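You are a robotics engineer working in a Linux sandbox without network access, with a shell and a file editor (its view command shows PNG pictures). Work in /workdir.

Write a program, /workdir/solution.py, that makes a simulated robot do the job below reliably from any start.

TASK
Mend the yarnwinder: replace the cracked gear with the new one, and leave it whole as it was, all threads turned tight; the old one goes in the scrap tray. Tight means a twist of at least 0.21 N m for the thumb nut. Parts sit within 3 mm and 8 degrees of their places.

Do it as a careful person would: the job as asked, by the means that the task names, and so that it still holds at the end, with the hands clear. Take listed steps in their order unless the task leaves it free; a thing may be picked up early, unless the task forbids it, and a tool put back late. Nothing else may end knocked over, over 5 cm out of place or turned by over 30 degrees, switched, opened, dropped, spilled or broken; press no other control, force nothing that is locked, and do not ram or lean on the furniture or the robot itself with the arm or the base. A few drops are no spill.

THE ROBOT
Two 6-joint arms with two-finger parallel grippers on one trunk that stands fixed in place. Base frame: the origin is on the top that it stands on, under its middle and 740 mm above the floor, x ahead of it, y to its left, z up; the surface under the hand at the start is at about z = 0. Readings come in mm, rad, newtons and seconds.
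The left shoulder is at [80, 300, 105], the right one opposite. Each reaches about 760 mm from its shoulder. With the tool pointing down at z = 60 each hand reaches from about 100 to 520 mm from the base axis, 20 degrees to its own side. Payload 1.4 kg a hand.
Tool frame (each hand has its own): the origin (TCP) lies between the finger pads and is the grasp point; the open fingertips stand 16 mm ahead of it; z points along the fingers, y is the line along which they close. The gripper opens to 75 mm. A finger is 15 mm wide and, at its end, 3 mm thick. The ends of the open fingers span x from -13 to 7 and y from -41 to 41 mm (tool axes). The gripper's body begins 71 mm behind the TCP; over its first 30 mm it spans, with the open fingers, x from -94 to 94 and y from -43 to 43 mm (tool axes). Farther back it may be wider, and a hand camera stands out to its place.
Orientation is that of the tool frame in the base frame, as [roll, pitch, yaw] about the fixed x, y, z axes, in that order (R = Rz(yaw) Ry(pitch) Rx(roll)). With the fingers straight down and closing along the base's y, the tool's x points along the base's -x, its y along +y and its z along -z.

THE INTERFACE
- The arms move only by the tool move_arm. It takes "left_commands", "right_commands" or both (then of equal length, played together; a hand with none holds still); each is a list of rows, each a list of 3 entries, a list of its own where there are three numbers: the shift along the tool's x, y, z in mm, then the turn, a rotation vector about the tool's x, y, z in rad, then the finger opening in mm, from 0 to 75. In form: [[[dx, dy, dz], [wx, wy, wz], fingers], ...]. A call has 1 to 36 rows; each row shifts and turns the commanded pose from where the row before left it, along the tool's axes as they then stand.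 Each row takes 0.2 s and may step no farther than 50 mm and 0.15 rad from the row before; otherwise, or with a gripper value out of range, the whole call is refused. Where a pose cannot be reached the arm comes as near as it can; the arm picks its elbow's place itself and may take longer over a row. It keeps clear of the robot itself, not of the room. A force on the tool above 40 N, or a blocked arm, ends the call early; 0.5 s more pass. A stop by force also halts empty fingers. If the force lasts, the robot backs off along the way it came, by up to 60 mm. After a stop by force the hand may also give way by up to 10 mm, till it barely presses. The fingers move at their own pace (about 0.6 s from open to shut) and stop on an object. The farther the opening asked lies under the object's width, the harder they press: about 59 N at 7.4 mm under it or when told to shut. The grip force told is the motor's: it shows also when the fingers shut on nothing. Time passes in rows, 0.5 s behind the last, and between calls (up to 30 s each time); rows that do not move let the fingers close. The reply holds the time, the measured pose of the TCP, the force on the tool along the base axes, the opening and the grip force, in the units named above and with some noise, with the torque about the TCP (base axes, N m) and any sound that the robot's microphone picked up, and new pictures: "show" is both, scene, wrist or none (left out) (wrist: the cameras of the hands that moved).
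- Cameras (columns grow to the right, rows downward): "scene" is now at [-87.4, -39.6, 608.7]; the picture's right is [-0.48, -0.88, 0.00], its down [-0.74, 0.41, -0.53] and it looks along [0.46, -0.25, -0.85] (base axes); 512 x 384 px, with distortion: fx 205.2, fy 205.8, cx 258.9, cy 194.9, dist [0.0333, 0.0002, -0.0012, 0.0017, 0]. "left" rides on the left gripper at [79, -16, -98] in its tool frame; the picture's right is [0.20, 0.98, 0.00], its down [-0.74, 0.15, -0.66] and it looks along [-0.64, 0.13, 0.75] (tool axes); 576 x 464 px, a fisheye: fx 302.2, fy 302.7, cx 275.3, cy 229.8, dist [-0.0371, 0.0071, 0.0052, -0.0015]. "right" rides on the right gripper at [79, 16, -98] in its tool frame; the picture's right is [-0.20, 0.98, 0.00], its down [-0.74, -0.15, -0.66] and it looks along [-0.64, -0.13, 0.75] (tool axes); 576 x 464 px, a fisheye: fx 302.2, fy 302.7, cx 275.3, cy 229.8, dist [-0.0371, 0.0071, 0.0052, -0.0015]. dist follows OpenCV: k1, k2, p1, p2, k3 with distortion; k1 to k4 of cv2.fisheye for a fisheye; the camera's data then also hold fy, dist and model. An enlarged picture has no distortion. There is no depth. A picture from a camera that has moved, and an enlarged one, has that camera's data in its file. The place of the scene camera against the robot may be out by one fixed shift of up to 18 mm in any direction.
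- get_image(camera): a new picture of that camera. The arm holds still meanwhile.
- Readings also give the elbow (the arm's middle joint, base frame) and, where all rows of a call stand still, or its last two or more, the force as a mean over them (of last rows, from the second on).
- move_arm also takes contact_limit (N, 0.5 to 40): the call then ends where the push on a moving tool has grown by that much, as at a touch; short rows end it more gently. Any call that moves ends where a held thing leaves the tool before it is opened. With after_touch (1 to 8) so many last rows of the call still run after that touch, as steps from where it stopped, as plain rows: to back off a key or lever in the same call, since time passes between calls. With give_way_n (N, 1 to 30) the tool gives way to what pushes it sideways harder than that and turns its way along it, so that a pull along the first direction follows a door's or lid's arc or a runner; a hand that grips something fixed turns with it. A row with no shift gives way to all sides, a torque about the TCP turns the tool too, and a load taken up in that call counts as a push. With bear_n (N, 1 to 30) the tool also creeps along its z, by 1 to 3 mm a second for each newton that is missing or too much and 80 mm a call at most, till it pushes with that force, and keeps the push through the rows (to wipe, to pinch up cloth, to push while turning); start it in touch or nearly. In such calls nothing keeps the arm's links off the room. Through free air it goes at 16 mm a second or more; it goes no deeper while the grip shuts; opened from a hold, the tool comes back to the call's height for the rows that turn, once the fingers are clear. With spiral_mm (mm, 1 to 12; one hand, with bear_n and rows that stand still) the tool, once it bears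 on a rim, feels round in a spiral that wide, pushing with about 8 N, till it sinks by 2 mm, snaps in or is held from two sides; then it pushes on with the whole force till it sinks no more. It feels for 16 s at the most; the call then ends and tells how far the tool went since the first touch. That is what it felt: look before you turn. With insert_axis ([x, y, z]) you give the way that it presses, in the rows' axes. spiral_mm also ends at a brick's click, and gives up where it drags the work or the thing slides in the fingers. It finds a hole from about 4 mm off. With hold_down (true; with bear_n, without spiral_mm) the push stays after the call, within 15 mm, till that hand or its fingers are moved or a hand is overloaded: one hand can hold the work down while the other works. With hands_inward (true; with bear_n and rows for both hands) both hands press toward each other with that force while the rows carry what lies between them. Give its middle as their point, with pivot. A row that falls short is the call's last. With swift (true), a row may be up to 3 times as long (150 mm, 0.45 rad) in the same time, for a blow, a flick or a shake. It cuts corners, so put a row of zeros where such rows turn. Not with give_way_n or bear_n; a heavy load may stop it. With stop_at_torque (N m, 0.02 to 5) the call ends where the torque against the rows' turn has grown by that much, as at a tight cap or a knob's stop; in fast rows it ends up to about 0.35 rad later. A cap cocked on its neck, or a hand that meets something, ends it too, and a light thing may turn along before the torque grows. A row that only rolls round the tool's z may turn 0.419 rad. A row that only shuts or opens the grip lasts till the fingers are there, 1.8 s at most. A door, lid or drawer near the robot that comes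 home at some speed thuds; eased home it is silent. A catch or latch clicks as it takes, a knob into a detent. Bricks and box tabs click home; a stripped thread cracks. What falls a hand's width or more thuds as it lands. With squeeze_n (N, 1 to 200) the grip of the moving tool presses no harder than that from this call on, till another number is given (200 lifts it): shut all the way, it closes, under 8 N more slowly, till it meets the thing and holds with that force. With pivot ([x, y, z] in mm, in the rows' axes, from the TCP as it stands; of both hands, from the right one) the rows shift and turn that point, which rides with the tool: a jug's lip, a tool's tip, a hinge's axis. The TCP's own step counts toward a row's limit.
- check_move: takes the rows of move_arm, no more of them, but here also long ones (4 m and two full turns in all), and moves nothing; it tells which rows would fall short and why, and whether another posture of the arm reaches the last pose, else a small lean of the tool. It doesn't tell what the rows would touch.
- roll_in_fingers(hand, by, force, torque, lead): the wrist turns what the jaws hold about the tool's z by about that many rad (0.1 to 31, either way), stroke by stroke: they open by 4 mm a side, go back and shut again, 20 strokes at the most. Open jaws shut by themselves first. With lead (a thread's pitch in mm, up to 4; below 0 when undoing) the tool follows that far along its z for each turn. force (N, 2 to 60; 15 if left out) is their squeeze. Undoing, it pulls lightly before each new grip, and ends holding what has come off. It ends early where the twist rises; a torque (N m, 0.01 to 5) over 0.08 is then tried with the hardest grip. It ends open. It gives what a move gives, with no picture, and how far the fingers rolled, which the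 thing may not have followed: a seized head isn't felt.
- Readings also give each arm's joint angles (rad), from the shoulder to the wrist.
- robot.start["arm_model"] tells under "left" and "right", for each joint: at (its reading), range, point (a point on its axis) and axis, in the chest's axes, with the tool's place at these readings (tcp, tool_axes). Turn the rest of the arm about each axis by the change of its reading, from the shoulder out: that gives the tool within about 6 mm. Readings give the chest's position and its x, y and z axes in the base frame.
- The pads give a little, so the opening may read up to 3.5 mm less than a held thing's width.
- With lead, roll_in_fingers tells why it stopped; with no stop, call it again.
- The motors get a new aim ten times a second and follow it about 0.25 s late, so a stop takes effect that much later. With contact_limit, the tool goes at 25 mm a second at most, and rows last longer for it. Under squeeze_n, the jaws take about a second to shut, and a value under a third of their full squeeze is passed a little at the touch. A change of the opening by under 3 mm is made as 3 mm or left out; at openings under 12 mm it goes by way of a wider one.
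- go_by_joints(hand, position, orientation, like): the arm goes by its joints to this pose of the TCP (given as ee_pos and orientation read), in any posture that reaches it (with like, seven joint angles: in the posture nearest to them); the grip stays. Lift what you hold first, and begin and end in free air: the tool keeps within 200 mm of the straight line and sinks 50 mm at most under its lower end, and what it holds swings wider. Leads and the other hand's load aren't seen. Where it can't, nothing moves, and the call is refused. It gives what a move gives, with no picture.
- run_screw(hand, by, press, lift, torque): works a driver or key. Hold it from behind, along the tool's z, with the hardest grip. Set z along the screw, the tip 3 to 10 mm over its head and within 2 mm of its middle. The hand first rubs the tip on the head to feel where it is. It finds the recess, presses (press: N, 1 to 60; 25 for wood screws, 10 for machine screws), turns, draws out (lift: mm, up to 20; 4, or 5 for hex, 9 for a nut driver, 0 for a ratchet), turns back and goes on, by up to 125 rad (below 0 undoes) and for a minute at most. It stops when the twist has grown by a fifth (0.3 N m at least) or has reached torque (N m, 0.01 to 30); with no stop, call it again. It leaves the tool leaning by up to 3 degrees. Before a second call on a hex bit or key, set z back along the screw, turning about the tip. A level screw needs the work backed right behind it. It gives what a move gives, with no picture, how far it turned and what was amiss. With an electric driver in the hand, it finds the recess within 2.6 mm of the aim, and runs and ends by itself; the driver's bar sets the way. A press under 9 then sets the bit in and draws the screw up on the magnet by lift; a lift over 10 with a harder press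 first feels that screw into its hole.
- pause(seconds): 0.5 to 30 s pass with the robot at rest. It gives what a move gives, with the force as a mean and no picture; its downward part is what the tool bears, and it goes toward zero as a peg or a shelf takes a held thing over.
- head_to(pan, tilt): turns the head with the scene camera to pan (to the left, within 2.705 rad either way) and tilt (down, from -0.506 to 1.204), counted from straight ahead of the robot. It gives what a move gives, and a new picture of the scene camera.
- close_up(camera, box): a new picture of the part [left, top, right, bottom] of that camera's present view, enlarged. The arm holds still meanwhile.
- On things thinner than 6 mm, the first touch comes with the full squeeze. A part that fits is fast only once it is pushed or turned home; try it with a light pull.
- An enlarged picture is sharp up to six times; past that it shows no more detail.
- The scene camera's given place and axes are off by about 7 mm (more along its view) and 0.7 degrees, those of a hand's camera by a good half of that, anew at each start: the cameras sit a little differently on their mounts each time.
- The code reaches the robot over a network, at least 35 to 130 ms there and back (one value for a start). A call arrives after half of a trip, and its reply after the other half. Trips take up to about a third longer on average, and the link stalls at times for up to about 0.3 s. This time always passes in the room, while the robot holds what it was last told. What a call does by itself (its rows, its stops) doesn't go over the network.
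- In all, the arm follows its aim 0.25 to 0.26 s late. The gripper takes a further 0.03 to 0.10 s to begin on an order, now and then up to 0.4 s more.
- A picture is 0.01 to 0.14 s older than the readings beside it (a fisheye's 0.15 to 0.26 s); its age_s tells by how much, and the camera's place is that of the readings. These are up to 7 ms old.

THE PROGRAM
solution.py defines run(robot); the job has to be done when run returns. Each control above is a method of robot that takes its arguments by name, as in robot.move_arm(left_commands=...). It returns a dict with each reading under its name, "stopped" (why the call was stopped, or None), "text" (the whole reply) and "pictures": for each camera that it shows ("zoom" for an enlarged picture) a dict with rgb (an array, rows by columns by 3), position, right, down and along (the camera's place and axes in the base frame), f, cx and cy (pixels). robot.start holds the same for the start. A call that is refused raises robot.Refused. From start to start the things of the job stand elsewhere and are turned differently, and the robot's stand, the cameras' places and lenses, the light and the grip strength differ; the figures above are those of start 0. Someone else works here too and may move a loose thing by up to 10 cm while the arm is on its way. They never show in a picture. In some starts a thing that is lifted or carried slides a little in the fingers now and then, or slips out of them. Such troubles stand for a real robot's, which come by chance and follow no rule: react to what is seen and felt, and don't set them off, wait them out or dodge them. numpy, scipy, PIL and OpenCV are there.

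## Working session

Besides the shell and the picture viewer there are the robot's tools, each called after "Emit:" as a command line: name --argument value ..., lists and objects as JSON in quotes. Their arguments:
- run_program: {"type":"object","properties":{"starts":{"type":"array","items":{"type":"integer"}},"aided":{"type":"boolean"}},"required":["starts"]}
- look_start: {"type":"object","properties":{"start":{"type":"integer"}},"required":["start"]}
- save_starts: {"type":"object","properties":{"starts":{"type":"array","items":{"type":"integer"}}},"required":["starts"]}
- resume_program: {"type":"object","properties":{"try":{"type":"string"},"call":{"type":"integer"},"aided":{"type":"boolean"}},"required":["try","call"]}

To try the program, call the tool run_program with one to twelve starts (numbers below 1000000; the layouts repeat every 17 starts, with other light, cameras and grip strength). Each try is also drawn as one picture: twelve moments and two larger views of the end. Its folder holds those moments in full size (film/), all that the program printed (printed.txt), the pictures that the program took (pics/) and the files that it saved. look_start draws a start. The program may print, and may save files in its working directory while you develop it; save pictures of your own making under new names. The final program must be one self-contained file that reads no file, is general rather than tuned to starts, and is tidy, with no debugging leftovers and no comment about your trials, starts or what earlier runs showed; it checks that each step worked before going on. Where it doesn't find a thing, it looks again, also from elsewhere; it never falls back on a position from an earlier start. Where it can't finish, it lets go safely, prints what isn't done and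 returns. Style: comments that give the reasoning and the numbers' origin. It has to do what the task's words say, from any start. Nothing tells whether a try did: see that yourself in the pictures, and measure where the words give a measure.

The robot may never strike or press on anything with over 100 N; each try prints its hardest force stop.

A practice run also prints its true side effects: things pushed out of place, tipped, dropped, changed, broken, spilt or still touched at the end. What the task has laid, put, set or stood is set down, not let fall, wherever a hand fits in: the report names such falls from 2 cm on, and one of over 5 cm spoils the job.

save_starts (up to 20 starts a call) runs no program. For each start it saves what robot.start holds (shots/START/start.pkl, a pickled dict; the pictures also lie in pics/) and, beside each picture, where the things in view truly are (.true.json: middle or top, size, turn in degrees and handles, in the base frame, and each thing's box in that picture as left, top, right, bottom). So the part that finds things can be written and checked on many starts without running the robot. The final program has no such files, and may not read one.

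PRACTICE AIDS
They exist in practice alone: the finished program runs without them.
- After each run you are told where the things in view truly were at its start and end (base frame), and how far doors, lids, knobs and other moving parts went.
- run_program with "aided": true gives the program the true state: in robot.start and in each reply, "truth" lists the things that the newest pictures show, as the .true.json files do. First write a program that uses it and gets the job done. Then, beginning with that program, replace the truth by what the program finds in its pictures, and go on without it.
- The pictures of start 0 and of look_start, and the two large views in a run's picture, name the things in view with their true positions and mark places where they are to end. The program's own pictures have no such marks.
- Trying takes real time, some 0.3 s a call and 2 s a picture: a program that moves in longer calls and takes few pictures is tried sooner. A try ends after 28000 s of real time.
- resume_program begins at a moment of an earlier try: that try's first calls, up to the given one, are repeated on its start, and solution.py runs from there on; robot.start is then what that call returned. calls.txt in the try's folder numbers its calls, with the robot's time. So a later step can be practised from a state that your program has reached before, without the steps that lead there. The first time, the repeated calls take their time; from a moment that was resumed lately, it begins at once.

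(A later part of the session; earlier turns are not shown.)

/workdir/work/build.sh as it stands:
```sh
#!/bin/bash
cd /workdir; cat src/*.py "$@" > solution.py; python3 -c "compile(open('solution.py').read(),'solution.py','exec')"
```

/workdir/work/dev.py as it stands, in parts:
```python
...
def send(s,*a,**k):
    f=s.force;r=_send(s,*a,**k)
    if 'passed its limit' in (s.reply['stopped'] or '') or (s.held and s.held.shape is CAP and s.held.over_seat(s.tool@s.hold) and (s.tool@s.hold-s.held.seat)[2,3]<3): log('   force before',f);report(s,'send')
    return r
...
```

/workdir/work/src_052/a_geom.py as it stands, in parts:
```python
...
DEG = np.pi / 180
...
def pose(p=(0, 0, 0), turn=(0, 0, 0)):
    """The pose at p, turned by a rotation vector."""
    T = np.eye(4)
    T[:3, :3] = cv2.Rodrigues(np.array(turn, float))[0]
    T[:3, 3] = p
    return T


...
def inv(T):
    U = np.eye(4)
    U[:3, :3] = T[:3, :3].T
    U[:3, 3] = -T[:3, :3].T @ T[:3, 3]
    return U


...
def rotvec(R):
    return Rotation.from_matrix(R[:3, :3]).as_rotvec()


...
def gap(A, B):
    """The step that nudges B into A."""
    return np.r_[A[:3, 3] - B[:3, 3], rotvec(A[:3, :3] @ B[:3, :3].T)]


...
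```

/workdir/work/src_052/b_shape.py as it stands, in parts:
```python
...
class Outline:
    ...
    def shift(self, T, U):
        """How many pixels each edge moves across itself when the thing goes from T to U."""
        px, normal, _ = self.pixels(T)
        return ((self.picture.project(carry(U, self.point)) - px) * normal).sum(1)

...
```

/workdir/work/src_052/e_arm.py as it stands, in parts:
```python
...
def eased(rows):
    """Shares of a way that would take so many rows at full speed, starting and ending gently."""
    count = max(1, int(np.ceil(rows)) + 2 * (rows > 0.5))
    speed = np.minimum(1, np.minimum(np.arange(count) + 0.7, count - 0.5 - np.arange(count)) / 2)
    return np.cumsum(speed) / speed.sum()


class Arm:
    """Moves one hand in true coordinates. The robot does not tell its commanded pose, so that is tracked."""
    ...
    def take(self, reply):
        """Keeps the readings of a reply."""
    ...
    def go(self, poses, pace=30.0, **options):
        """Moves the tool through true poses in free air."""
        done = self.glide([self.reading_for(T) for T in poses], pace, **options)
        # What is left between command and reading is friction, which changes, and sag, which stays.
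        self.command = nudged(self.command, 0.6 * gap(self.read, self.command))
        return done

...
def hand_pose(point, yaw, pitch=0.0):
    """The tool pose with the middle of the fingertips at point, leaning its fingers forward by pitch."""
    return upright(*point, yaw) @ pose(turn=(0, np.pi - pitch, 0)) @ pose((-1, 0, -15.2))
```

```bash
cd /workdir; cat > work/ex14.py <<'EOF'
def run(robot):
    arm=Arm(robot,'left');arm.shift([-40,0,30]);p=builtins.print
    def raw(row,calls,**o):
        a=arm.read.copy()
        for _ in range(calls): r=robot.move_arm(left_commands=[row]*36,**o)
        arm.take(robot.pause(seconds=0.5));d=inv(a)@arm.read
        p(row[:2],'asked',(36*calls*np.r_[row[0],np.array(row[1])/DEG]).round(2),'got',d[:3,3].round(1),(rotvec(d)/DEG).round(2))
    raw([[0,0,-0.04],[0,0,0],75],6)
    raw([[0,0,-0.06],[0,0,0],75],6)
    raw([[0,0,0.14],[0,0,0],75],6)
    raw([[0,0,-0.44],[0,0,0],75],2)
    raw([[0,0,0],[0,0,0.0004],75],6)
    raw([[0,0,0],[0,0,0.0014],75],4)
    arm.command=arm.read.copy()
    # strokes about an upright axis with a leaning hand
    def at(yaw): return hand_pose((300,250,110),yaw,12*DEG)@pose((2.5,0,0))
    arm.go([at(-40*DEG)])
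    for o in (dict(swift=True),):
        out=[]
        for k in range(24):
            for a,b,w in ((-40,25,22.5),(25,-40,40.5)):
                arm.send([w]+[at((a+(b-a)*s)*DEG) for s in eased(65*DEG/0.3)],rest=1,**o)
            if k%4==3: out.append(gap(arm.read,arm.command)[:3].round(1).tolist())
        p(o,out)
EOF
work/build.sh work/dev.py work/ex14.py
```

```text
(no output)
```

Emit:
run_program --starts '[214]' --aided true

```text
start 214: the program ran to its end; ended at 363 s after 86 calls; force stops 0; side effects: none; picture: runs/057_start214/film.png
truly, at the start (base frame, mm): new gear middle [91.0, -135.0, 32.0], turned -50.0 degrees; double gear middle [220.0, -130.0, 38.0], turned -90.0 degrees; bridge bar middle [220.0, -130.0, 62.0], turned -90.0 degrees; crank middle [203.0, -78.0, 91.0], turned -90.0 degrees; yarn cone middle [220.0, -175.0, 112.0], turned -90.0 degrees; thumb nut middle [220.0, -5.0, 74.0], turned -90.0 degrees; thumb nut middle [220.0, -255.0, 74.0], turned -90.0 degrees; axle cap middle [220.0, -78.0, 93.0], turned -90.0 degrees; cracked gear middle [220.0, -78.0, 52.0], turned -90.0 degrees; scrap top [260.0, -500.0, 4.0], turned -90.0 degrees; leaflet middle [411.0, -104.0, 133.0], turned -88.0 degrees; scrap tray middle [260.0, -500.0, 14.0], turned -90.0 degrees
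truly, at the end (base frame, mm): new gear middle [91.0, -135.0, 32.0], turned -50.0 degrees; double gear middle [220.0, -130.0, 38.0], turned -90.0 degrees; bridge bar middle [220.0, -130.0, 62.0], turned -90.0 degrees; crank middle [203.0, -78.0, 91.0], turned -90.0 degrees; yarn cone middle [220.0, -175.0, 112.0], turned -90.0 degrees; thumb nut middle [220.0, -5.0, 74.0], turned -90.0 degrees; thumb nut middle [220.0, -255.0, 74.0], turned -90.0 degrees; axle cap middle [220.0, -78.0, 93.0], turned -90.0 degrees; cracked gear middle [220.0, -78.0, 52.0], turned -90.0 degrees; scrap top [260.0, -500.0, 4.0], turned -90.0 degrees; leaflet middle [411.0, -104.0, 133.0], turned -88.0 degrees; scrap tray middle [260.0, -500.0, 14.0], turned -90.0 degrees
[[0, 0, -0.04], [0, 0, 0]] asked [ 0.    0.   -8.64  0.    0.    0.  ] got [ 0.7 -0.  -0.9] [0. 0. 0.]
[[0, 0, -0.06], [0, 0, 0]] asked [  0.     0.   -12.96   0.     0.     0.  ] got [  0.   -0.6 -19.3] [-0.05  0.    0.17]
[[0, 0, 0.14], [0, 0, 0]] asked [ 0.    0.   30.24  0.    0.    0.  ] got [ 2.6  0.  20.1] [-0.    0.8  -0.06]
[[0, 0, -0.44], [0, 0, 0]] asked [  0.     0.   -31.68   0.     0.     0.  ] got [ -1.7  -0.2 -19.7] [ 0.   -0.92  0.06]
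[[0, 0, 0], [0, 0, 0.0004]] asked [0.   0.   0.   0.   0.   4.95] got [ 0.1  0.7 -1.6] [ 0.01 -0.15  3.79]
[[0, 0, 0], [0, 0, 0.0014]] asked [ 0.    0.    0.    0.    0.   11.55] got [-0.4 -0.2  0.2] [ 0.1   0.11 11.34]
{'swift': True} [[2.1, -0.2, 1.1], [2.3, 0.2, 1.9], [1.5, 0.1, 2.2], [1.6, -0.4, 3.0], [1.9, 0.1, 5.2], [2.2, -0.6, 5.9]]
```

```bash
cd /workdir && cat work/build.sh && wc -l src/* && cat src/e_arm.py && cat work/ex14.py
```

```text
#!/bin/bash
cd /workdir; cat src/*.py "$@" > solution.py; python3 -c "compile(open('solution.py').read(),'solution.py','exec')"
   179 src/a_geom.py
   231 src/b_shape.py
   103 src/c_fit.py
    94 src/d_parts.py
   277 src/e_arm.py
   220 src/f_find.py
   105 src/f_plan.py
   371 src/g_bench.py
   387 src/h_move.py
   476 src/i_mend.py
  2443 total


# ---------------------------------------------------------------- one arm

class Chain:
    """An arm's kinematics from robot.start["arm_model"], for many postures at once."""

    def __init__(self, start, side):
        model = start["arm_model"][side]
        chest = pose(start["chest position"])
        chest[:3, :3] = np.array(start["chest axes"]).T
        self.real = np.flatnonzero(np.linalg.norm(model["axis"], axis=1) > 0.5)
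        self.zero, self.range = np.array(model["at"])[self.real], np.array(model["range"])[self.real]
        self.point = carry(chest, np.array(model["point"])[self.real])
        self.axis = unit(np.array(model["axis"])[self.real] @ chest[:3, :3].T)
        self.tool = pose(model["tcp"])
        self.tool[:3, :3] = Rotation.from_matrix(np.array(model["tool_axes"]).T).as_matrix()
        self.tool = chest @ self.tool

    def forward(self, q):
        """Tool poses, their Jacobians, and the pose of each link relative to the start."""
        T = np.tile(np.eye(4), (len(q), 1, 1))
        links, axes, points = [], [], []
        for i, (axis, point) in enumerate(zip(self.axis, self.point)):
            axes.append(T[:, :3, :3] @ axis)
            points.append(T[:, :3, :3] @ point + T[:, :3, 3])
            K, angle = np.cross(np.eye(3), axis), (q[:, i] - self.zero[i])[:, None, None]
            joint = np.tile(np.eye(4), (len(q), 1, 1))
            joint[:, :3, :3] += np.sin(angle) * K + (1 - np.cos(angle)) * (K @ K)
            joint[:, :3, 3] = point - joint[:, :3, :3] @ point
            T = T @ joint
            links.append(T)
        T = T @ self.tool
        axes, points = np.stack(axes, 1), np.stack(points, 1)
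        J = np.concatenate([np.cross(axes, T[:, None, :3, 3] - points), axes], 2)
        return T, J.transpose(0, 2, 1), links

    def solve(self, goals):
        """Joint angles for tool poses, and how far (rad) each posture is from its nearest joint limit."""
        goals = np.asarray(goals).reshape(-1, 4, 4)
        q = np.tile(self.zero, (len(goals), 1))
        wrist = goals[:, :3] @ inv(self.tool) @ np.r_[self.point[5], 1] - self.point[0]
        swing = np.arctan2(wrist[:, 1], wrist[:, 0])
        q[:, 0] = swing * self.axis[0, 2]
        q[:, 5] = wrap(hand_yaw(goals) - swing) * np.sign(self.axis[5, 2])
        lever = np.array([1, 1, 1, 200, 200, 200.0])
        for _ in range(14):
            T, J, links = self.forward(q)
            turn = Rotation.from_matrix(goals[:, :3, :3] @ T[:, :3, :3].transpose(0, 2, 1)).as_rotvec()
            error, J = np.c_[goals[:, :3, 3] - T[:, :3, 3], turn] * lever, J * lever[:, None]
            if np.abs(error).max() < 0.05:
                break
            Jt = J.transpose(0, 2, 1)
            step = np.linalg.solve(Jt @ J + 50 * np.eye(6), Jt @ error[..., None])[..., 0]
            q += step / np.maximum(1, np.abs(step).max(1, keepdims=True) / 0.5)
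        room = np.minimum(q - self.range[:, 0], self.range[:, 1] - q)
        # The arm is stretched straight at an elbow reading of 0.25 or so, and is of no use near there.
        room[:, 2] -= 0.4
        # As check_move tells, the robot keeps its wrist, its hand's middle and its camera so far from the arms' feet.
        feet = self.point[0] * np.array([(1, 1, 0), (1, -1, 0)])
        for points, extent, least in ((links[4] @ np.r_[self.point[4], 1], (0, 0, np.inf), (0, 120)),
                                      (T @ (-28, 0, -55, 1), (0, 50, 68), 115), (T @ (82, 0, -62, 1), (0, 0, 85), 66)):
            apart = np.maximum(0, np.abs(points[:, None, :3] - feet) - extent)
            room = np.c_[room, (np.linalg.norm(apart, axis=2) - least) / 200]
        return q, np.where(np.abs(error).max(1) < 0.5, room.min(1), -1.0)


class Drift:
    """Learns where the tool truly is, against its reading, from sightings of the winder.

    The error is a Gaussian process over the joint angles: fixed errors of the arm's foot, links and
    joint zeros, a part that bends smoothly with the posture, and play, which fades as the arm travels.
    """

    def __init__(self, chain):
        self.chain = chain
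        self.seen, self.errors, self.gram = [], [], np.zeros((0, 0))

    def _describe(self, q, travel):
        (T,), (J,), links = self.chain.forward(q[None])

        def rigid(link, point, shift, turn):
            R, arm = link[:3, :3], T[:3, 3] - carry(link, point)
            columns = np.block([[R, np.cross(R.T, arm).T], [np.zeros((3, 3)), R]])
            return columns * np.r_[np.ones(3) * shift, np.ones(3) * turn * DEG]

        # The foot's share includes the error of the winder's place as the scene camera gave it.
        fixed = [rigid(np.eye(4), self.chain.point[0], (14, 14, 3), (0.7, 0.7, 1.0)), J * 2 * DEG]
        fixed += [rigid(link[0], point, 1.0, 0.3) for link, point in zip(links, self.chain.point)]
        return q, travel, np.hstack(fixed), J * DEG

    @staticmethod
    def _kernel(many, one):
        q, travel, fixed, J = (np.array(column) for column in zip(*many))
        apart = (q - one[0]) ** 2
        bend = (1.5 ** 2 * np.exp(-0.5 * apart / 1.2 ** 2)
                + 0.5 ** 2 * np.exp(-0.5 * apart.sum(1, keepdims=True) / 0.8 ** 2))
        fade = np.exp(-np.abs(travel - one[1]) / 80)[:, None]
        K = fixed @ one[2].T + (J * (bend + 0.08 ** 2 * fade)[:, None]) @ one[3].T
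        return (K + fade[..., None] * spread(0.2, 0.05)).reshape(-1, 6)

    def add(self, q, travel, error, noise):
        one = self._describe(q, travel)
        self.seen.append(one)
        self.errors.append(error)
        column = self._kernel(self.seen, one)
        column[-6:] += noise
        self.gram = np.block([[self.gram, column[:-6]], [column.T]])
        self.factor = cho_factor(self.gram)
        self.weights = cho_solve(self.factor, np.concatenate(self.errors))

    def error(self, q, travel):
        if not self.seen:
            return np.zeros(6)
        return self._kernel(self.seen, self._describe(q, travel)).T @ self.weights

    def doubt(self, q, travel):
        one = self._describe(q, travel)
        own = self._kernel([one], one)
        if not self.seen:
            return own
        k = self._kernel(self.seen, one)
        return own - k.T @ cho_solve(self.factor, k)


def eased(rows):
    """Shares of a way that would take so many rows at full speed, starting and ending gently."""
    count = max(1, int(np.ceil(rows)) + 2 * (rows > 0.5))
    speed = np.minimum(1, np.minimum(np.arange(count) + 0.7, count - 0.5 - np.arange(count)) / 2)
    return np.cumsum(speed) / speed.sum()


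class Arm:
    """Moves one hand in true coordinates. The robot does not tell its commanded pose, so that is tracked."""

    def __init__(self, robot, side):
        self.robot, self.side = robot, side
        self.chain = Chain(robot.start, side)
        self.drift = Drift(self.chain)
        self.travel, self.read = 0.0, None
        self.take(robot.start)
        self.command, self.opening = self.read.copy(), 75.0
        self.parked = self.calibrated = False
        self.held, self.hold = None, None  # the part in the fingers, and its pose in the tool frame
        self.tried = []  # tool poses that the present step has missed or gripped in, which another go should shun
        self.mount = inv(self.read) @ Picture(robot.start["pictures"][side]).read

    def take(self, reply):
        """Keeps the readings of a reply."""
        self.reply = reply
        read = pose(reply[self.side + "_ee_pos"])
        read[:3, :3] = Rotation.from_euler("xyz", reply[self.side + "_orientation"]).as_matrix()
        if self.read is not None:
            self.travel += self.length(read, self.read)
        self.read = read
        self.q = np.array(reply[self.side + "_joint angles"])[self.chain.real]
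        self.width = reply[self.side + "_width"]
        self.force = np.array(reply.get(self.side + "_mean force", reply[self.side + "_ft_force"]))
        self.moment = np.array(reply[self.side + "_moment"])

    @staticmethod
    def length(A, B):
        """A distance between poses that counts a turn at a lever of 100 mm."""
        return np.linalg.norm(gap(A, B) * [1, 1, 1, 100, 100, 100])

    def bearing(self, point):
        """The direction of a point from the arm's foot."""
        return np.arctan2(*(point - self.chain.point[0])[1::-1])

    @property
    def tool(self):
        """Where the tool truly is."""
        return nudged(self.read, self.drift.error(self.q, self.travel))

    def reading_for(self, T):
        """What the arm would read with its tool truly at T."""
        read, travel = T, self.travel + self.length(T, self.tool)
        for _ in range(2):
            read = nudged(T, -self.drift.error(self.chain.solve(read)[0][0], travel))
        return read

    def send(self, commands, rest=2, **options):
        """Plays commanded poses (or a new opening) one a row, then still rows. False if the arm was stopped."""
        commands = list(commands) + [None] * rest
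        for i in range(0, len(commands), 36):
            rows, command = [], self.command
            for T in commands[i:i + 36]:
                step = np.eye(4)
                if np.ndim(T):
                    step, command = inv(command) @ T, pose(T[:3, 3], rotvec(T))
                elif T is not None:
                    self.opening = T
                rows.append([step[:3, 3].tolist(), rotvec(step).tolist(), float(self.opening)])
            self.take(self.robot.move_arm(**{self.side + "_commands": rows}, **options))
            self.command = command
            if self.reply["stopped"] or "out of reach" in self.reply["text"]:
                self.command = self.read.copy()
                return False
        return True

    def glide(self, commands, pace=30.0, **options):
        """Runs to each commanded pose at `pace` mm a row, easing in and out so that no corner is cut."""
        rows = []
        for start, end in zip([self.command] + commands, commands):
            step = gap(end, start)
            # A row may turn by 0.15 rad; 0.11 leaves room for the easing.
            rows += [nudged(start, step * share)
                     for share in eased(max(np.linalg.norm(step[:3]) / pace, np.linalg.norm(step[3:]) / 0.11))]
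        return self.send(rows, **options)

    def go(self, poses, pace=30.0, **options):
        """Moves the tool through true poses in free air."""
        done = self.glide([self.reading_for(T) for T in poses], pace, **options)
        # What is left between command and reading is friction, which changes, and sag, which stays.
        self.command = nudged(self.command, 0.6 * gap(self.read, self.command))
        return done

    def offset(self, step):
        """The command for a true step from here; what friction or a touch holds back stays as it is."""
        goal = self.reading_for(nudged(self.tool, np.r_[step, np.zeros(6 - len(step))]))
        return nudged(self.command, gap(goal, self.reading_for(self.tool)))

    def shift(self, step, pace=10.0, **options):
        return self.glide([self.offset(step)], pace, **options)

    def settle(self, T, within=0.6, tries=4):
        """Corrects the command until the tool lies at T; friction leaves it 1 to 2 mm off at first."""
        for _ in range(tries):
            error = gap(T, self.tool)
            there = np.linalg.norm(error * [1, 1, 0.4, 0, 0, 0]) < within and np.linalg.norm(error[3:]) < 0.8 * DEG
            # Friction alone never holds the hand 3 mm above its command: then it stands on something.
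            if there or (self.read - self.command)[2, 3] > 3:
                return
            if not self.shift(error * [0.8, 0.8, 0.8, 0.5, 0.5, 0.5], rest=1):
                return

    def bear(self, force, commands=(), rest=2, **options):
        """Presses straight down with a force while the commands play."""
        self.send(commands, rest, bear_n=force, insert_axis=(-self.tool[2, :3]).tolist(), **options)
        self.command = self.read.copy()

    def grip(self, opening, **options):
        """A stop on force halts the fingers too, so they are asked again."""
        return any(self.send([opening], rest=2, **options) for _ in range(3))

    def picture(self, box=None):
        return snap(self.robot, self.side, box)

    def limbs(self):
        """The whole arm, rather too thick, as (shape, pose): this is what it may hide from the head's camera."""
        links, tool = self.chain.forward(self.q[None])[2], self.tool
        joints = [carry(link[0], point) + (tool - self.read)[:3, 3] for link, point in zip(links, self.chain.point)]
        ends = [joints[0] * (1, 1, 0), *joints[1:5], carry(tool, (-44, 0, -90))]
        ball = turned([(30, -52), (60, 0), (30, 52)], sides=8)
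        pieces = [np.vstack([a + ball, b + ball]) for a, b in zip(ends, ends[1:])]
        pieces += [carry(tool, block(-75, 15, -55, 55, -100, 18)), carry(tool, block(0, 110, -40, 40, -135, -80))]
        return Shape([(piece, "finger", 0) for piece in pieces]), np.eye(4)

    def hand_shapes(self):
        """The fingers and the palm in the hand camera's frame."""
        T = inv(self.mount)
        return [(FINGERS[s], T @ pose((0, s * self.width / 2, 0))) for s in (1, -1)] + [(PALM, T)]


def snap(robot, camera, box=None):
    if box is None:
        return Picture(robot.get_image(camera=camera)["pictures"][camera])
    return Picture(robot.close_up(camera=camera, box=[int(v) for v in box])["pictures"]["zoom"])


def hand_yaw(T):
    return np.arctan2(-T[..., 0, 1], T[..., 1, 1])


def hand_pose(point, yaw, pitch=0.0):
    """The tool pose with the middle of the fingertips at point, leaning its fingers forward by pitch."""
    return upright(*point, yaw) @ pose(turn=(0, np.pi - pitch, 0)) @ pose((-1, 0, -15.2))
def run(robot):
    arm=Arm(robot,'left');arm.shift([-40,0,30]);p=builtins.print
    def raw(row,calls,**o):
        a=arm.read.copy()
        for _ in range(calls): r=robot.move_arm(left_commands=[row]*36,**o)
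        arm.take(robot.pause(seconds=0.5));d=inv(a)@arm.read
        p(row[:2],'asked',(36*calls*np.r_[row[0],np.array(row[1])/DEG]).round(2),'got',d[:3,3].round(1),(rotvec(d)/DEG).round(2))
    raw([[0,0,-0.04],[0,0,0],75],6)
    raw([[0,0,-0.06],[0,0,0],75],6)
    raw([[0,0,0.14],[0,0,0],75],6)
    raw([[0,0,-0.44],[0,0,0],75],2)
    raw([[0,0,0],[0,0,0.0004],75],6)
    raw([[0,0,0],[0,0,0.0014],75],4)
    arm.command=arm.read.copy()
    # strokes about an upright axis with a leaning hand
    def at(yaw): return hand_pose((300,250,110),yaw,12*DEG)@pose((2.5,0,0))
    arm.go([at(-40*DEG)])
    for o in (dict(swift=True),):
        out=[]
        for k in range(24):
            for a,b,w in ((-40,25,22.5),(25,-40,40.5)):
                arm.send([w]+[at((a+(b-a)*s)*DEG) for s in eased(65*DEG/0.3)],rest=1,**o)
            if k%4==3: out.append(gap(arm.read,arm.command)[:3].round(1).tolist())
        p(o,out)
```

```bash
cd /workdir && cat src/i_mend.py
```

```text
# ---------------------------------------------------------------- the repair

PITCH = 1.25  # of the studs' thread
THREAD = 7.5  # how far a nut rises before it is free
UNSURE = 3.5  # the cameras may tell a part's height wrong by some 2.5 mm, so only more than this counts
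# With this lean the wrist is right over the fingertips, so turning about them leaves the big joints still.
NUT_LEAN = 12 * DEG
# The wrist's friction adds about 0.1 N m to the reading, so the first of these is twice the 0.21 N m that counts as
# tight. Where the fingers slip on the nut before that, the next ones will do; the last still leaves 0.26 N m.
TIGHT = (0.53, 0.47, 0.42, 0.37)
BITING = 0.3  # a nut that runs freely reads no more than half of this
# Steps in degrees that try a hexagon's 60 degrees every 15 and then in between, and end where they began.
HEXAGON_TWISTS = [15, -30, 45, -8, -15, -15, -15, 23]
# Where else the bar is tried, across and along it. A stud's bevel finds its hole from 1.8 mm off.
BAR_SHIFTS = [(-2.5, 0), (2.5, 0), (0, -2.5), (0, 2.5), (0, 0)]
# A part that has fallen on its head takes five goes to be found and stood up again.
ATTEMPTS = 12


class Mender(Mover):
    """Takes the winder apart and puts it together again."""

    def survey(self):
        """Finds all things, and sets the hands' cameras right. What an earlier go has found is kept."""
        if not self.parts:
            self.find_winder()
        self.find_leaflet()
        for arm in self.arms[::-1]:
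            self.park(arm)
        for pan, tilt in HEAD_TURNS:
            if not self.find_leaflet():
                self.robot.head_to(pan=pan, tilt=tilt)
        middle = carry(self.base.pose, 40 * UP)
        for arm in self.arms[::-1]:
            self.calibrate(arm)
            if not any(self.watch(arm, middle, side) and self.calibrate(arm) and self.look(arm)
                       for side in (0, 0.4, -0.4)):
                raise Trouble("the %s camera does not show the winder" % arm.side)
        old = self.parts["cracked gear"]
        new = Part("new gear", NEW_GEAR, old.seat, old.width, old.low, old.entry)
        new.seated = False
        if new.name not in self.parts:
            self.hunt(new)
            self.parts[new.name] = new
        tray = Thing("scrap tray", TRAY, self.base.pose)
        self.hunt(tray)
        self.tray = tray
        # The bar needs the largest place, so that is kept free from the start.
        bar = self.parts["bridge bar"]
        bar.spot = self.plan_aside(bar, gone=self.seated(CONE, CAP, CRANK, NUT))[2][0]

    def take_off(self, part):
        if part in self.loose():
            return
        if part.shape is NUT and part.over_seat(part.pose):
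            arm = self.unscrew(part)
            self.lift(arm)
            return self.set_aside(arm)
        arm, grasp, places = self.plan_aside(part)
        self.pick(arm, part, grasp)
        self.set_down(arm, places)

    def scrap(self, part):
        places = part.alike(raised(self.tray.pose, TRAY_FLOOR))
        arm = self.fetch(part, places)
        place = self.bring(arm, places, 40)
        if not self.look(arm, self.tray, spread((8, 8, 3), (1, 1, 4))):
            raise Lost(self.tray, "is not where it was")
        self.tray.pose = level(self.tray.pose)
        self.put_down(arm, upright(*self.tray.pose[:2, 3], TRAY_FLOOR, yaw_of(place)), TRAY_FLOOR)
        part.scrapped = True

    def put_on(self, part):
        if part.shape is not NUT:
            self.fit_on(part, 0.0)
        else:
            if not part.over_seat(part.pose) or (part.pose - part.seat)[2, 3] > THREAD + 2:
                self.fit_on(part, THREAD)
            self.screw_on(part)
        part.seated = True

    def fit_on(self, part, rests):
        """Brings a part from wherever it is onto its axle or studs, down to `rests` above its seat."""
        arm = self.fetch(part, part.alike(part.seat))
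        for _ in range(3):
            self.aim(arm, part)
            if self.lower(arm, part, rests):
                break
            self.lift(arm)
        else:
            raise Lost(part, "does not go down to its seat")
        if part.shape is CRANK:
            self.turn_home(arm, part)
        self.let_go(arm)
        part.pose = upright(*part.seat[:2, 3], part.seat[2, 3] + rests, yaw_of(part.pose))
        doubt = spread((0.6, 0.6, 3), (1, 1, 0 if part.round else 2))
        if not self.look(arm, part, doubt, close=True) or not self.sits(part, rests):
            raise Lost(part, "does not sit on its seat")
        part.pose = level(part.pose, part.seat[2, 3] + rests)

    @staticmethod
    def sits(part, rests=0.0):
        """The task allows 3 mm and 8 degrees. A part that has caught on something stands 8 mm too high or more;
        the crank hangs by 5 degrees on its hexagon till the cap holds it down."""
        off = inv(raised(part.seat, rests)) @ part.pose
        return np.hypot(*off[:2, 3]) < 2.5 and abs(off[2, 3]) < UNSURE and tilt_of(off) < 7 * DEG

    # ------------------------------------------------------------ fitting parts

    def aim(self, arm, part):
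        """Brings the held part right over its axle or studs."""
        height = part.entry - part.seat[2, 3]
        over = raised(self.bring(arm, part.alike(part.seat), height + 10), height)
        if part.shape is BAR:
            self.look_past(arm, raised(over, 12))
        for height in (6, 3):
            planned = arm.tool @ arm.hold
            self.need_held(arm)
            over = over @ upright(yaw=part.round * yaw_of(inv(planned) @ part.pose))
            if Arm.length(over, part.pose) > 25:
                self.travel(arm, raised(over, 10) @ inv(arm.hold))
            arm.settle(raised(over, height) @ inv(arm.hold))

    def look_past(self, arm, over):
        """The bar hides the winder from the hand's camera, so it is held to one side for a look. That is taken on the
        way back, so that the joints' play lies the same way round as it will over the studs."""
        for side in np.array([(-75, 0, 0), (-58, 0, 0), (-75, 50, 0), (75, 100, 0)]):
            tool = over @ pose(side) @ inv(arm.hold)
            if self.rate(arm, arm.held.wide, tool[None], 0, self.things())[0] > 0 and clearance(
                    (tool @ arm.hold)[None], BAR.skin, self.things())[0] > 10:
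                self.travel(arm, tool)
                self.travel(arm, over @ pose(0.8 * side) @ inv(arm.hold))
                self.look(arm)
                return self.travel(arm, over @ inv(arm.hold))

    @staticmethod
    def about_axis(arm, shift, twist):
        """The command that shifts the held part and turns it about its own upright axis."""
        axis = (arm.read @ arm.hold)[:3, 3]
        return upright(*(axis + shift), twist) @ pose(-axis) @ arm.command

    def wiggle(self, arm, radius, twist):
        """Commands that circle twice round the present one and twist the held part to and fro."""
        angles = np.arange(1, 17) * FULL_TURN / 8
        sizes = np.minimum(1, np.minimum(angles, angles[-1] - angles) / 2)
        return [self.about_axis(arm, size * radius * np.array([np.cos(a), np.sin(a), 0]), size * twist * np.sin(a / 2))
                for a, size in zip(angles, sizes)]

    def lower(self, arm, part, rests):
        """Lowers the held part, and tells whether it is down to `rests` above its seat. Where it stands on a rim, on
        teeth or on a hexagon, it is wiggled, and if that does not help, eased off and turned or shifted a little."""

        def left():
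            self.check_hold(arm)
            return (arm.tool @ arm.hold - part.seat)[2, 3] - rests

        # No rim is less than 8 mm above a seat. The cap's press fit takes its last 2 mm or so.
        near, aimed = 6 if part.shape is CAP else 3, arm.tool
        changes = {BAR: BAR_SHIFTS, CRANK: HEXAGON_TWISTS, CONE: HEXAGON_TWISTS}.get(part.shape, [9, -18, 9])
        for attempt, change in enumerate(changes):
            before = np.inf
            while near < left() < before - 2:
                before = left()
                arm.shift([0, 0, -before - 3], 4, rest=0, contact_limit=5)
                if left() > near:
                    radius, twist = (3, 1) if part.shape is BAR else (2 + attempt / 4, 12)
                    arm.bear(4, self.wiggle(arm, radius, twist * DEG))
            if left() <= near:
                self.press_home(arm, part)
                return True
            if part.shape is BAR:
                arm.shift([0, 0, (aimed - arm.tool)[2, 3]], 6)
                arm.settle(pose(part.seat[:3, :2] @ change) @ aimed)
            else:
                arm.shift([0, 0, 4], rest=0)
                arm.glide([self.about_axis(arm, 0, change * DEG)], rest=0)
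        return False

    @staticmethod
    def press_home(arm, part):
        """The cap is a push fit: it snaps home under 25 N at the most. The other parts only have to touch down."""
        for force in (27, 30) if part.shape is CAP else (5,):
            arm.bear(force, rest=12 if part.shape is CAP else 4)
            if "snap" in arm.reply["text"]:
                break
        # The arm gives by 1 mm or more for 3 N, and would spring forward on letting go.
        for _ in range(4):
            if arm.force[2] > 6:
                arm.shift([0, 0, (arm.force[2] - 3) / 3], 4)

    def turn_home(self, arm, crank):
        """Turns the held crank, and the gears with it, till it points as it did."""
        for _ in range(3):
            self.need_held(arm)
            off = yaw_of(inv(crank.pose) @ crank.seat)
            if abs(off) < 2 * DEG:
                return
            arm.glide([self.about_axis(arm, 0, off * share) for share in (0.5, 1)], rest=1)

    # ------------------------------------------------------------ the nuts

    def plan_strokes(self, nut):
        """The arm that can swing its hand farthest round the nut, and the ends of that swing."""
        best = (0,)
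        for arm in self.arms:
            yaws = arm.bearing(nut.seat[:3, 3]) + np.arange(-105, 106, 5) * DEG
            tools = np.array([self.at_nut(nut, yaw, 0) for yaw in yaws])
            rating = self.rate(arm, nut.wide, tools, nut.rise(nut.seat), self.things(nut))
            for run in np.split(np.arange(len(yaws)), np.flatnonzero(rating < 22)):
                run = run[rating[run] >= 22]
                if len(run) > 8 and rating[run].sum() * (1 - 0.1 * arm.parked) > best[0]:
                    best = rating[run].sum() * (1 - 0.1 * arm.parked), arm, yaws[run[0]], yaws[run[-1]]
        if len(best) == 1:
            raise Trouble("no hand can turn the %s" % nut.name)
        return best[1:]

    @staticmethod
    def at_nut(nut, yaw, height):
        return upright(*nut.seat[:2, 3], nut.seat[2, 3] + height) @ nut.grasp(yaw, NUT_LEAN)

    def swing(self, arm, nut, start, end, height, lead=0.0, pace=0.3):
        """Commands that turn the hand round the stud from one yaw to another, following the thread."""
        return [arm.reading_for(self.at_nut(nut, yaw, np.clip(height + lead * (yaw - start) / FULL_TURN, 0, THREAD)))
                for yaw in start + (end - start) * eased(abs(end - start) / pace)]

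    def straddle(self, arm, nut, first, last, height):
        """Learns the hand's true place over the whole swing, then lowers the open fingers round the nut."""
        arm.opening = nut.wide
        self.travel(arm, self.at_nut(nut, last, 26))
        self.look(arm)
        for a, b in ((last, (first + last) / 2), ((first + last) / 2, first)):
            self.steer(arm, [self.at_nut(nut, yaw, 26) for yaw in np.linspace(a, b, 3)[1:]])
            self.look(arm)
        self.steer(arm, [self.at_nut(nut, first, height + 12)], 8)
        self.look(arm)
        self.steer(arm, [self.at_nut(nut, first, height)], 6)

    @staticmethod
    def stroke(arm, commands, **options):
        if not arm.send(commands, rest=1, swift=True, **options):
            raise Trouble("the %s arm was stopped at a nut: %s" % (arm.side, arm.reply["stopped"]))

    def nut_height(self, arm, nut, height):
        """Measures how far the nut stands over its seat, where that is thought to be `height`."""
        nut.pose = raised(nut.seat, height)
        if not self.look(arm, nut, spread((0.5, 0.5, 2), (0.5, 0.5, 0)), close=True):
            raise Lost(nut, "is not on its stud")
        return (nut.pose - nut.seat)[2, 3]

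    def unscrew(self, nut):
        """Undoes a nut, and ends holding it on top of its thread."""
        arm, first, last = self.plan_strokes(nut)
        risen = np.clip((nut.pose - nut.seat)[2, 3], 0, THREAD)
        self.straddle(arm, nut, first, last, risen)
        nut.seated = False
        while risen < 2 * THREAD:
            # 7 mm under its width, the fingers squeeze their hardest.
            self.stroke(arm, [nut.width - 7] + self.swing(arm, nut, first, last, risen, PITCH), squeeze_n=200)
            risen += PITCH * (last - first) / FULL_TURN
            nut.pose = raised(nut.seat, min(risen, THREAD))
            if risen > THREAD:
                # A nut that is still on its thread holds the soft arm back.
                hold, before = inv(arm.tool) @ nut.pose, arm.tool[2, 3]
                arm.shift([0, 0, 7], 4)
                if arm.tool[2, 3] - before > 4:
                    arm.held, arm.hold = nut, hold
                    return arm
                arm.shift([0, 0, -7], 4, rest=0)
            self.stroke(arm, [nut.wide] + self.swing(arm, nut, last, first, risen))
        raise Trouble("the %s does not come off" % nut.name)

    def screw_on(self, nut):
        """Runs a nut down that stands on its stud, or takes one that is down already, and tightens it."""
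        arm, last, first = self.plan_strokes(nut)
        height, step = (nut.pose - nut.seat)[2, 3], PITCH * (first - last) / FULL_TURN
        self.straddle(arm, nut, first, last, height)
        torques = list(TIGHT)
        for count in range(int(3 * THREAD / step)):
            if height - step > UNSURE:
                # The hand leads the nut by 1.5 mm, which presses it into the thread with about 4 N.
                commands = self.swing(arm, nut, first, last, height - 1.5, PITCH)
                self.stroke(arm, [nut.width - 7] + commands, squeeze_n=200)
            else:
                arm.grip(nut.width - 7, squeeze_n=200)
                commands = self.swing(arm, nut, first, last, height - 1, PITCH, 0.11)
                # The stop takes effect late, so a nut that is down already is only turned in small steps.
                if nut.seated or not arm.send(commands, stop_at_torque=0.22):
                    most = self.tighten(arm, torques[0])
                    if most > torques[0]:
                        break
                    if most > BITING:
                        torques = torques[1:] or torques
            height = max(0, height - step)
            self.stroke(arm, [nut.wide] + self.swing(arm, nut, hand_yaw(arm.tool), first, height))
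            if count % 4 == 3 and not nut.seated:
                height = np.clip(self.nut_height(arm, nut, height), 0, THREAD)
        else:
            raise Trouble("the %s does not get tight" % nut.name)
        arm.grip(nut.wide)
        self.steer(arm, [self.at_nut(nut, hand_yaw(arm.tool), 26)], 10)
        if not nut.seated and self.nut_height(arm, nut, 0) > UNSURE:
            self.unscrew(nut)
            raise Trouble("the %s jammed on its thread, and was undone again" % nut.name)
        nut.pose = nut.seat

    @staticmethod
    def tighten(arm, torque):
        """Twists on in small steps till the torque shows at rest, and gives the most that showed. The wrist gives
        1 degree for 0.12 N m. The steps span more than the 22.5 degrees of a flute, so the best hold is among them."""
        most = 0.0
        for twist in [4] + [2] * 15:
            arm.shift([0, 0, 0, 0, 0, -twist * DEG], rest=3)
            most = max(most, arm.moment[2])
            if most > torque:
                break
        return most

    # ------------------------------------------------------------ the whole job

    def free_hands(self):
        """Sets down what is held, and raises the open hands."""
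        for arm in self.arms:
            if arm.held:
                self.lift(arm)
                self.set_aside(arm)
            if not arm.parked:
                arm.grip(min(75, max(arm.opening, arm.width + 12)))
                self.rise(arm, min(60, 135 - arm.tool[2, 3]))

    def recover(self):
        """Gets back to empty hands, with each part standing on the table or on its axle, in a known place."""
        self.free_hands()
        if self.tray and self.tray.lost:
            self.hunt(self.tray)
        for part in self.parts.values():
            if part.lost:
                self.find_again(part)
        for part in self.parts.values():
            placed = part.seated or part.scrapped or part.over_seat(part.pose)
            if not (placed or part in self.loose() and self.best_arm(part, part.pose, part.pose[None])):
                self.pick_up_fallen(part)

    def find_again(self, part):
        """Looks for a lost part on its axle, then lying anyhow near where it was, then all over the table."""
        part.seated, part.handle, was = False, part.usual, part.pose
        if np.linalg.norm((was - part.seat)[:2, 3]) < 25 and (arm := self.watcher(part.seat[:3, 3])):
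            for height in np.arange(part.seat[2, 3], part.entry + 6, 8):
                part.pose = upright(*part.seat[:2, 3], height, yaw_of(was))
                if self.look(arm, part, spread((1, 1, 3), (2, 2, 0 if part.round else 10)), close=True):
                    part.lost = False
                    return
        for side in (0, 0.8, -0.8):
            part.pose = level(was)
            if arm := self.watcher(carry(part.pose, 20 * UP), side):
                reach = 70 + 60 * abs(side)
                if self.spot_thing(self.hand_eye(arm), part, reach, flat=False) and self.confirm(part, side):
                    return
        for eye in self.eyes(was[:3, 3]):
            part.pose = level(was)
            flat = self.spot_thing(eye, part)
            if flat and part.shape not in STUBBY:
                part.lost = False
                return
            if (flat or self.spot_thing(eye, part, flat=False)) and self.confirm(part, 0):
                return
        part.pose = level(was)
        raise Trouble("the %s is nowhere to be seen" % part.name)

    def confirm(self, part, side):
        """One view leaves open how far off a part is and how it lies, so it has to show from two of three sides."""
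        rivals = [(0.0, 0, T, spread(6, 5)) for T in part.lookalikes()]
        for turn in (0, 0.6, -0.6):
            if arm := self.watcher(carry(part.pose, part.shape.corners).mean(0), side + turn):
                pictures = self.pictures(arm, part)
                self.sight(arm, pictures)
                for k, (score, views, part.pose, doubt) in enumerate(rivals):
                    if quality := self.locate(arm, pictures, part, doubt):
                        quality -= 0.3 * part.wrong_end(pictures[1], self.view(arm, [part])[0][1])
                        rivals[k] = score + quality, views + 1, part.pose, part.doubt + spread(1.5, 1)
                _, views, part.pose, _ = max(rivals, key=lambda rival: rival[0])
                part.lost = views < 2
        part.pose = part.at_rest(part.pose)
        return not part.lost

    @property
    def setbacks(self):
        """What a step may fail with; numpy raises the last two where a view or a plan leaves nothing to go by."""
        return Trouble, self.robot.Refused, ValueError, IndexError

    def persist(self, step, *parts):
        """Does a step, and if that goes wrong, tidies up and tries again."""
        for attempt in range(ATTEMPTS):
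            if attempt % 6 == 0:
                for arm in self.arms:
                    arm.tried.clear()
            try:
                if attempt and self.parts:
                    self.recover()
                if self.tray:
                    self.review(self.head_eye())
                return step(*parts)
            except self.setbacks as trouble:
                print("Setback: %s." % trouble)
        raise Trouble("a step has failed %d times" % ATTEMPTS)

    def find_turned(self, arm, part):
        """Whether the hand's camera shows a seated part, however it is turned about its axle."""
        pictures, was, fits = self.pictures(arm, part), part.pose, []
        self.sight(arm, pictures)
        for turn in range(0, 360, 20):
            part.pose = was @ upright(yaw=turn * DEG)
            fits.append((self.locate(arm, pictures, part, spread(0.5, (0.5, 0.5, 10))), part.pose))
        quality, part.pose = max(fits, key=lambda fit: fit[0])
        return quality > 0

    def point_crank(self, crank):
        """The gears run lightly, so fitting the cap and the cone may have turned the crank."""
        if not crank.seated:
            self.put_on(crank)
        watchers = (self.watcher(carry(crank.seat, 20 * UP), side) for side in (0, 0.8, -0.8))
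        if not any(arm and self.find_turned(arm, crank) for arm in watchers):
            raise Trouble("the crank does not show on its seat")
        if abs(yaw_of(inv(crank.seat) @ crank.pose)) > 3 * DEG:
            plan = self.best_arm(crank, crank.pose, crank.seat[None])
            if not plan:
                raise Trouble("no hand can turn the crank")
            self.reach_for(plan[0], crank, plan[1])
            self.close_on(plan[0], crank)
            self.turn_home(plan[0], crank)
            self.let_go(plan[0])

    def steps(self):
        """The leaflet's steps backward as far as the big gear, then forward again."""
        *others, old, new = self.parts.values()
        cone, cap, crank, left, right, bar, double = others
        return ([("take off the " + p.name, self.take_off, p) for p in others]
                + [("scrap the cracked gear", self.scrap, old)]
                + [("put on the " + p.name, self.put_on, p) for p in (new, double, bar, right, left)]
                # Drawing one end of the bar down can take load off the other end's nut, so both are gone over once
                # more, while the crank and the cone are not yet in the hand's way.
                + [("tighten the %s again" % p.name, self.put_on, p) for p in (right, left)]
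                + [("put on the " + p.name, self.put_on, p) for p in (crank, cap, cone)]
                + [("turn the crank to where it pointed", self.point_crank, crank)])

    def leave(self):
        """Ends with both hands empty and out of the way, as far as that can be done."""
        for arm in self.arms:
            with suppress(*self.setbacks):
                if arm.held:
                    self.set_aside(arm)
            with suppress(*self.setbacks):
                if arm.held:
                    # Wherever it is, the part is lowered till it touches before it is let go.
                    arm.shift([0, 0, -(arm.tool @ arm.hold)[2, 3] - 10], 4, contact_limit=5)
                    self.let_go(arm)
        with suppress(*self.setbacks):
            self.free_hands()
            for arm in self.arms:
                if not arm.parked:
                    self.park(arm)


def run(robot):
    job, to_do = Mender(robot), []
    try:
        job.persist(job.survey)
        to_do = job.steps()
        while to_do:
            job.persist(*to_do[0][1:])
            del to_do[0]
        print("The yarnwinder is mended.")
    except Exception as trouble:  # whatever stops the job, the hands still have to let go safely
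        print("Giving up (%s). Not done: %s." % (trouble, "; ".join(step[0] for step in to_do) or "everything"))
    job.leave()
```

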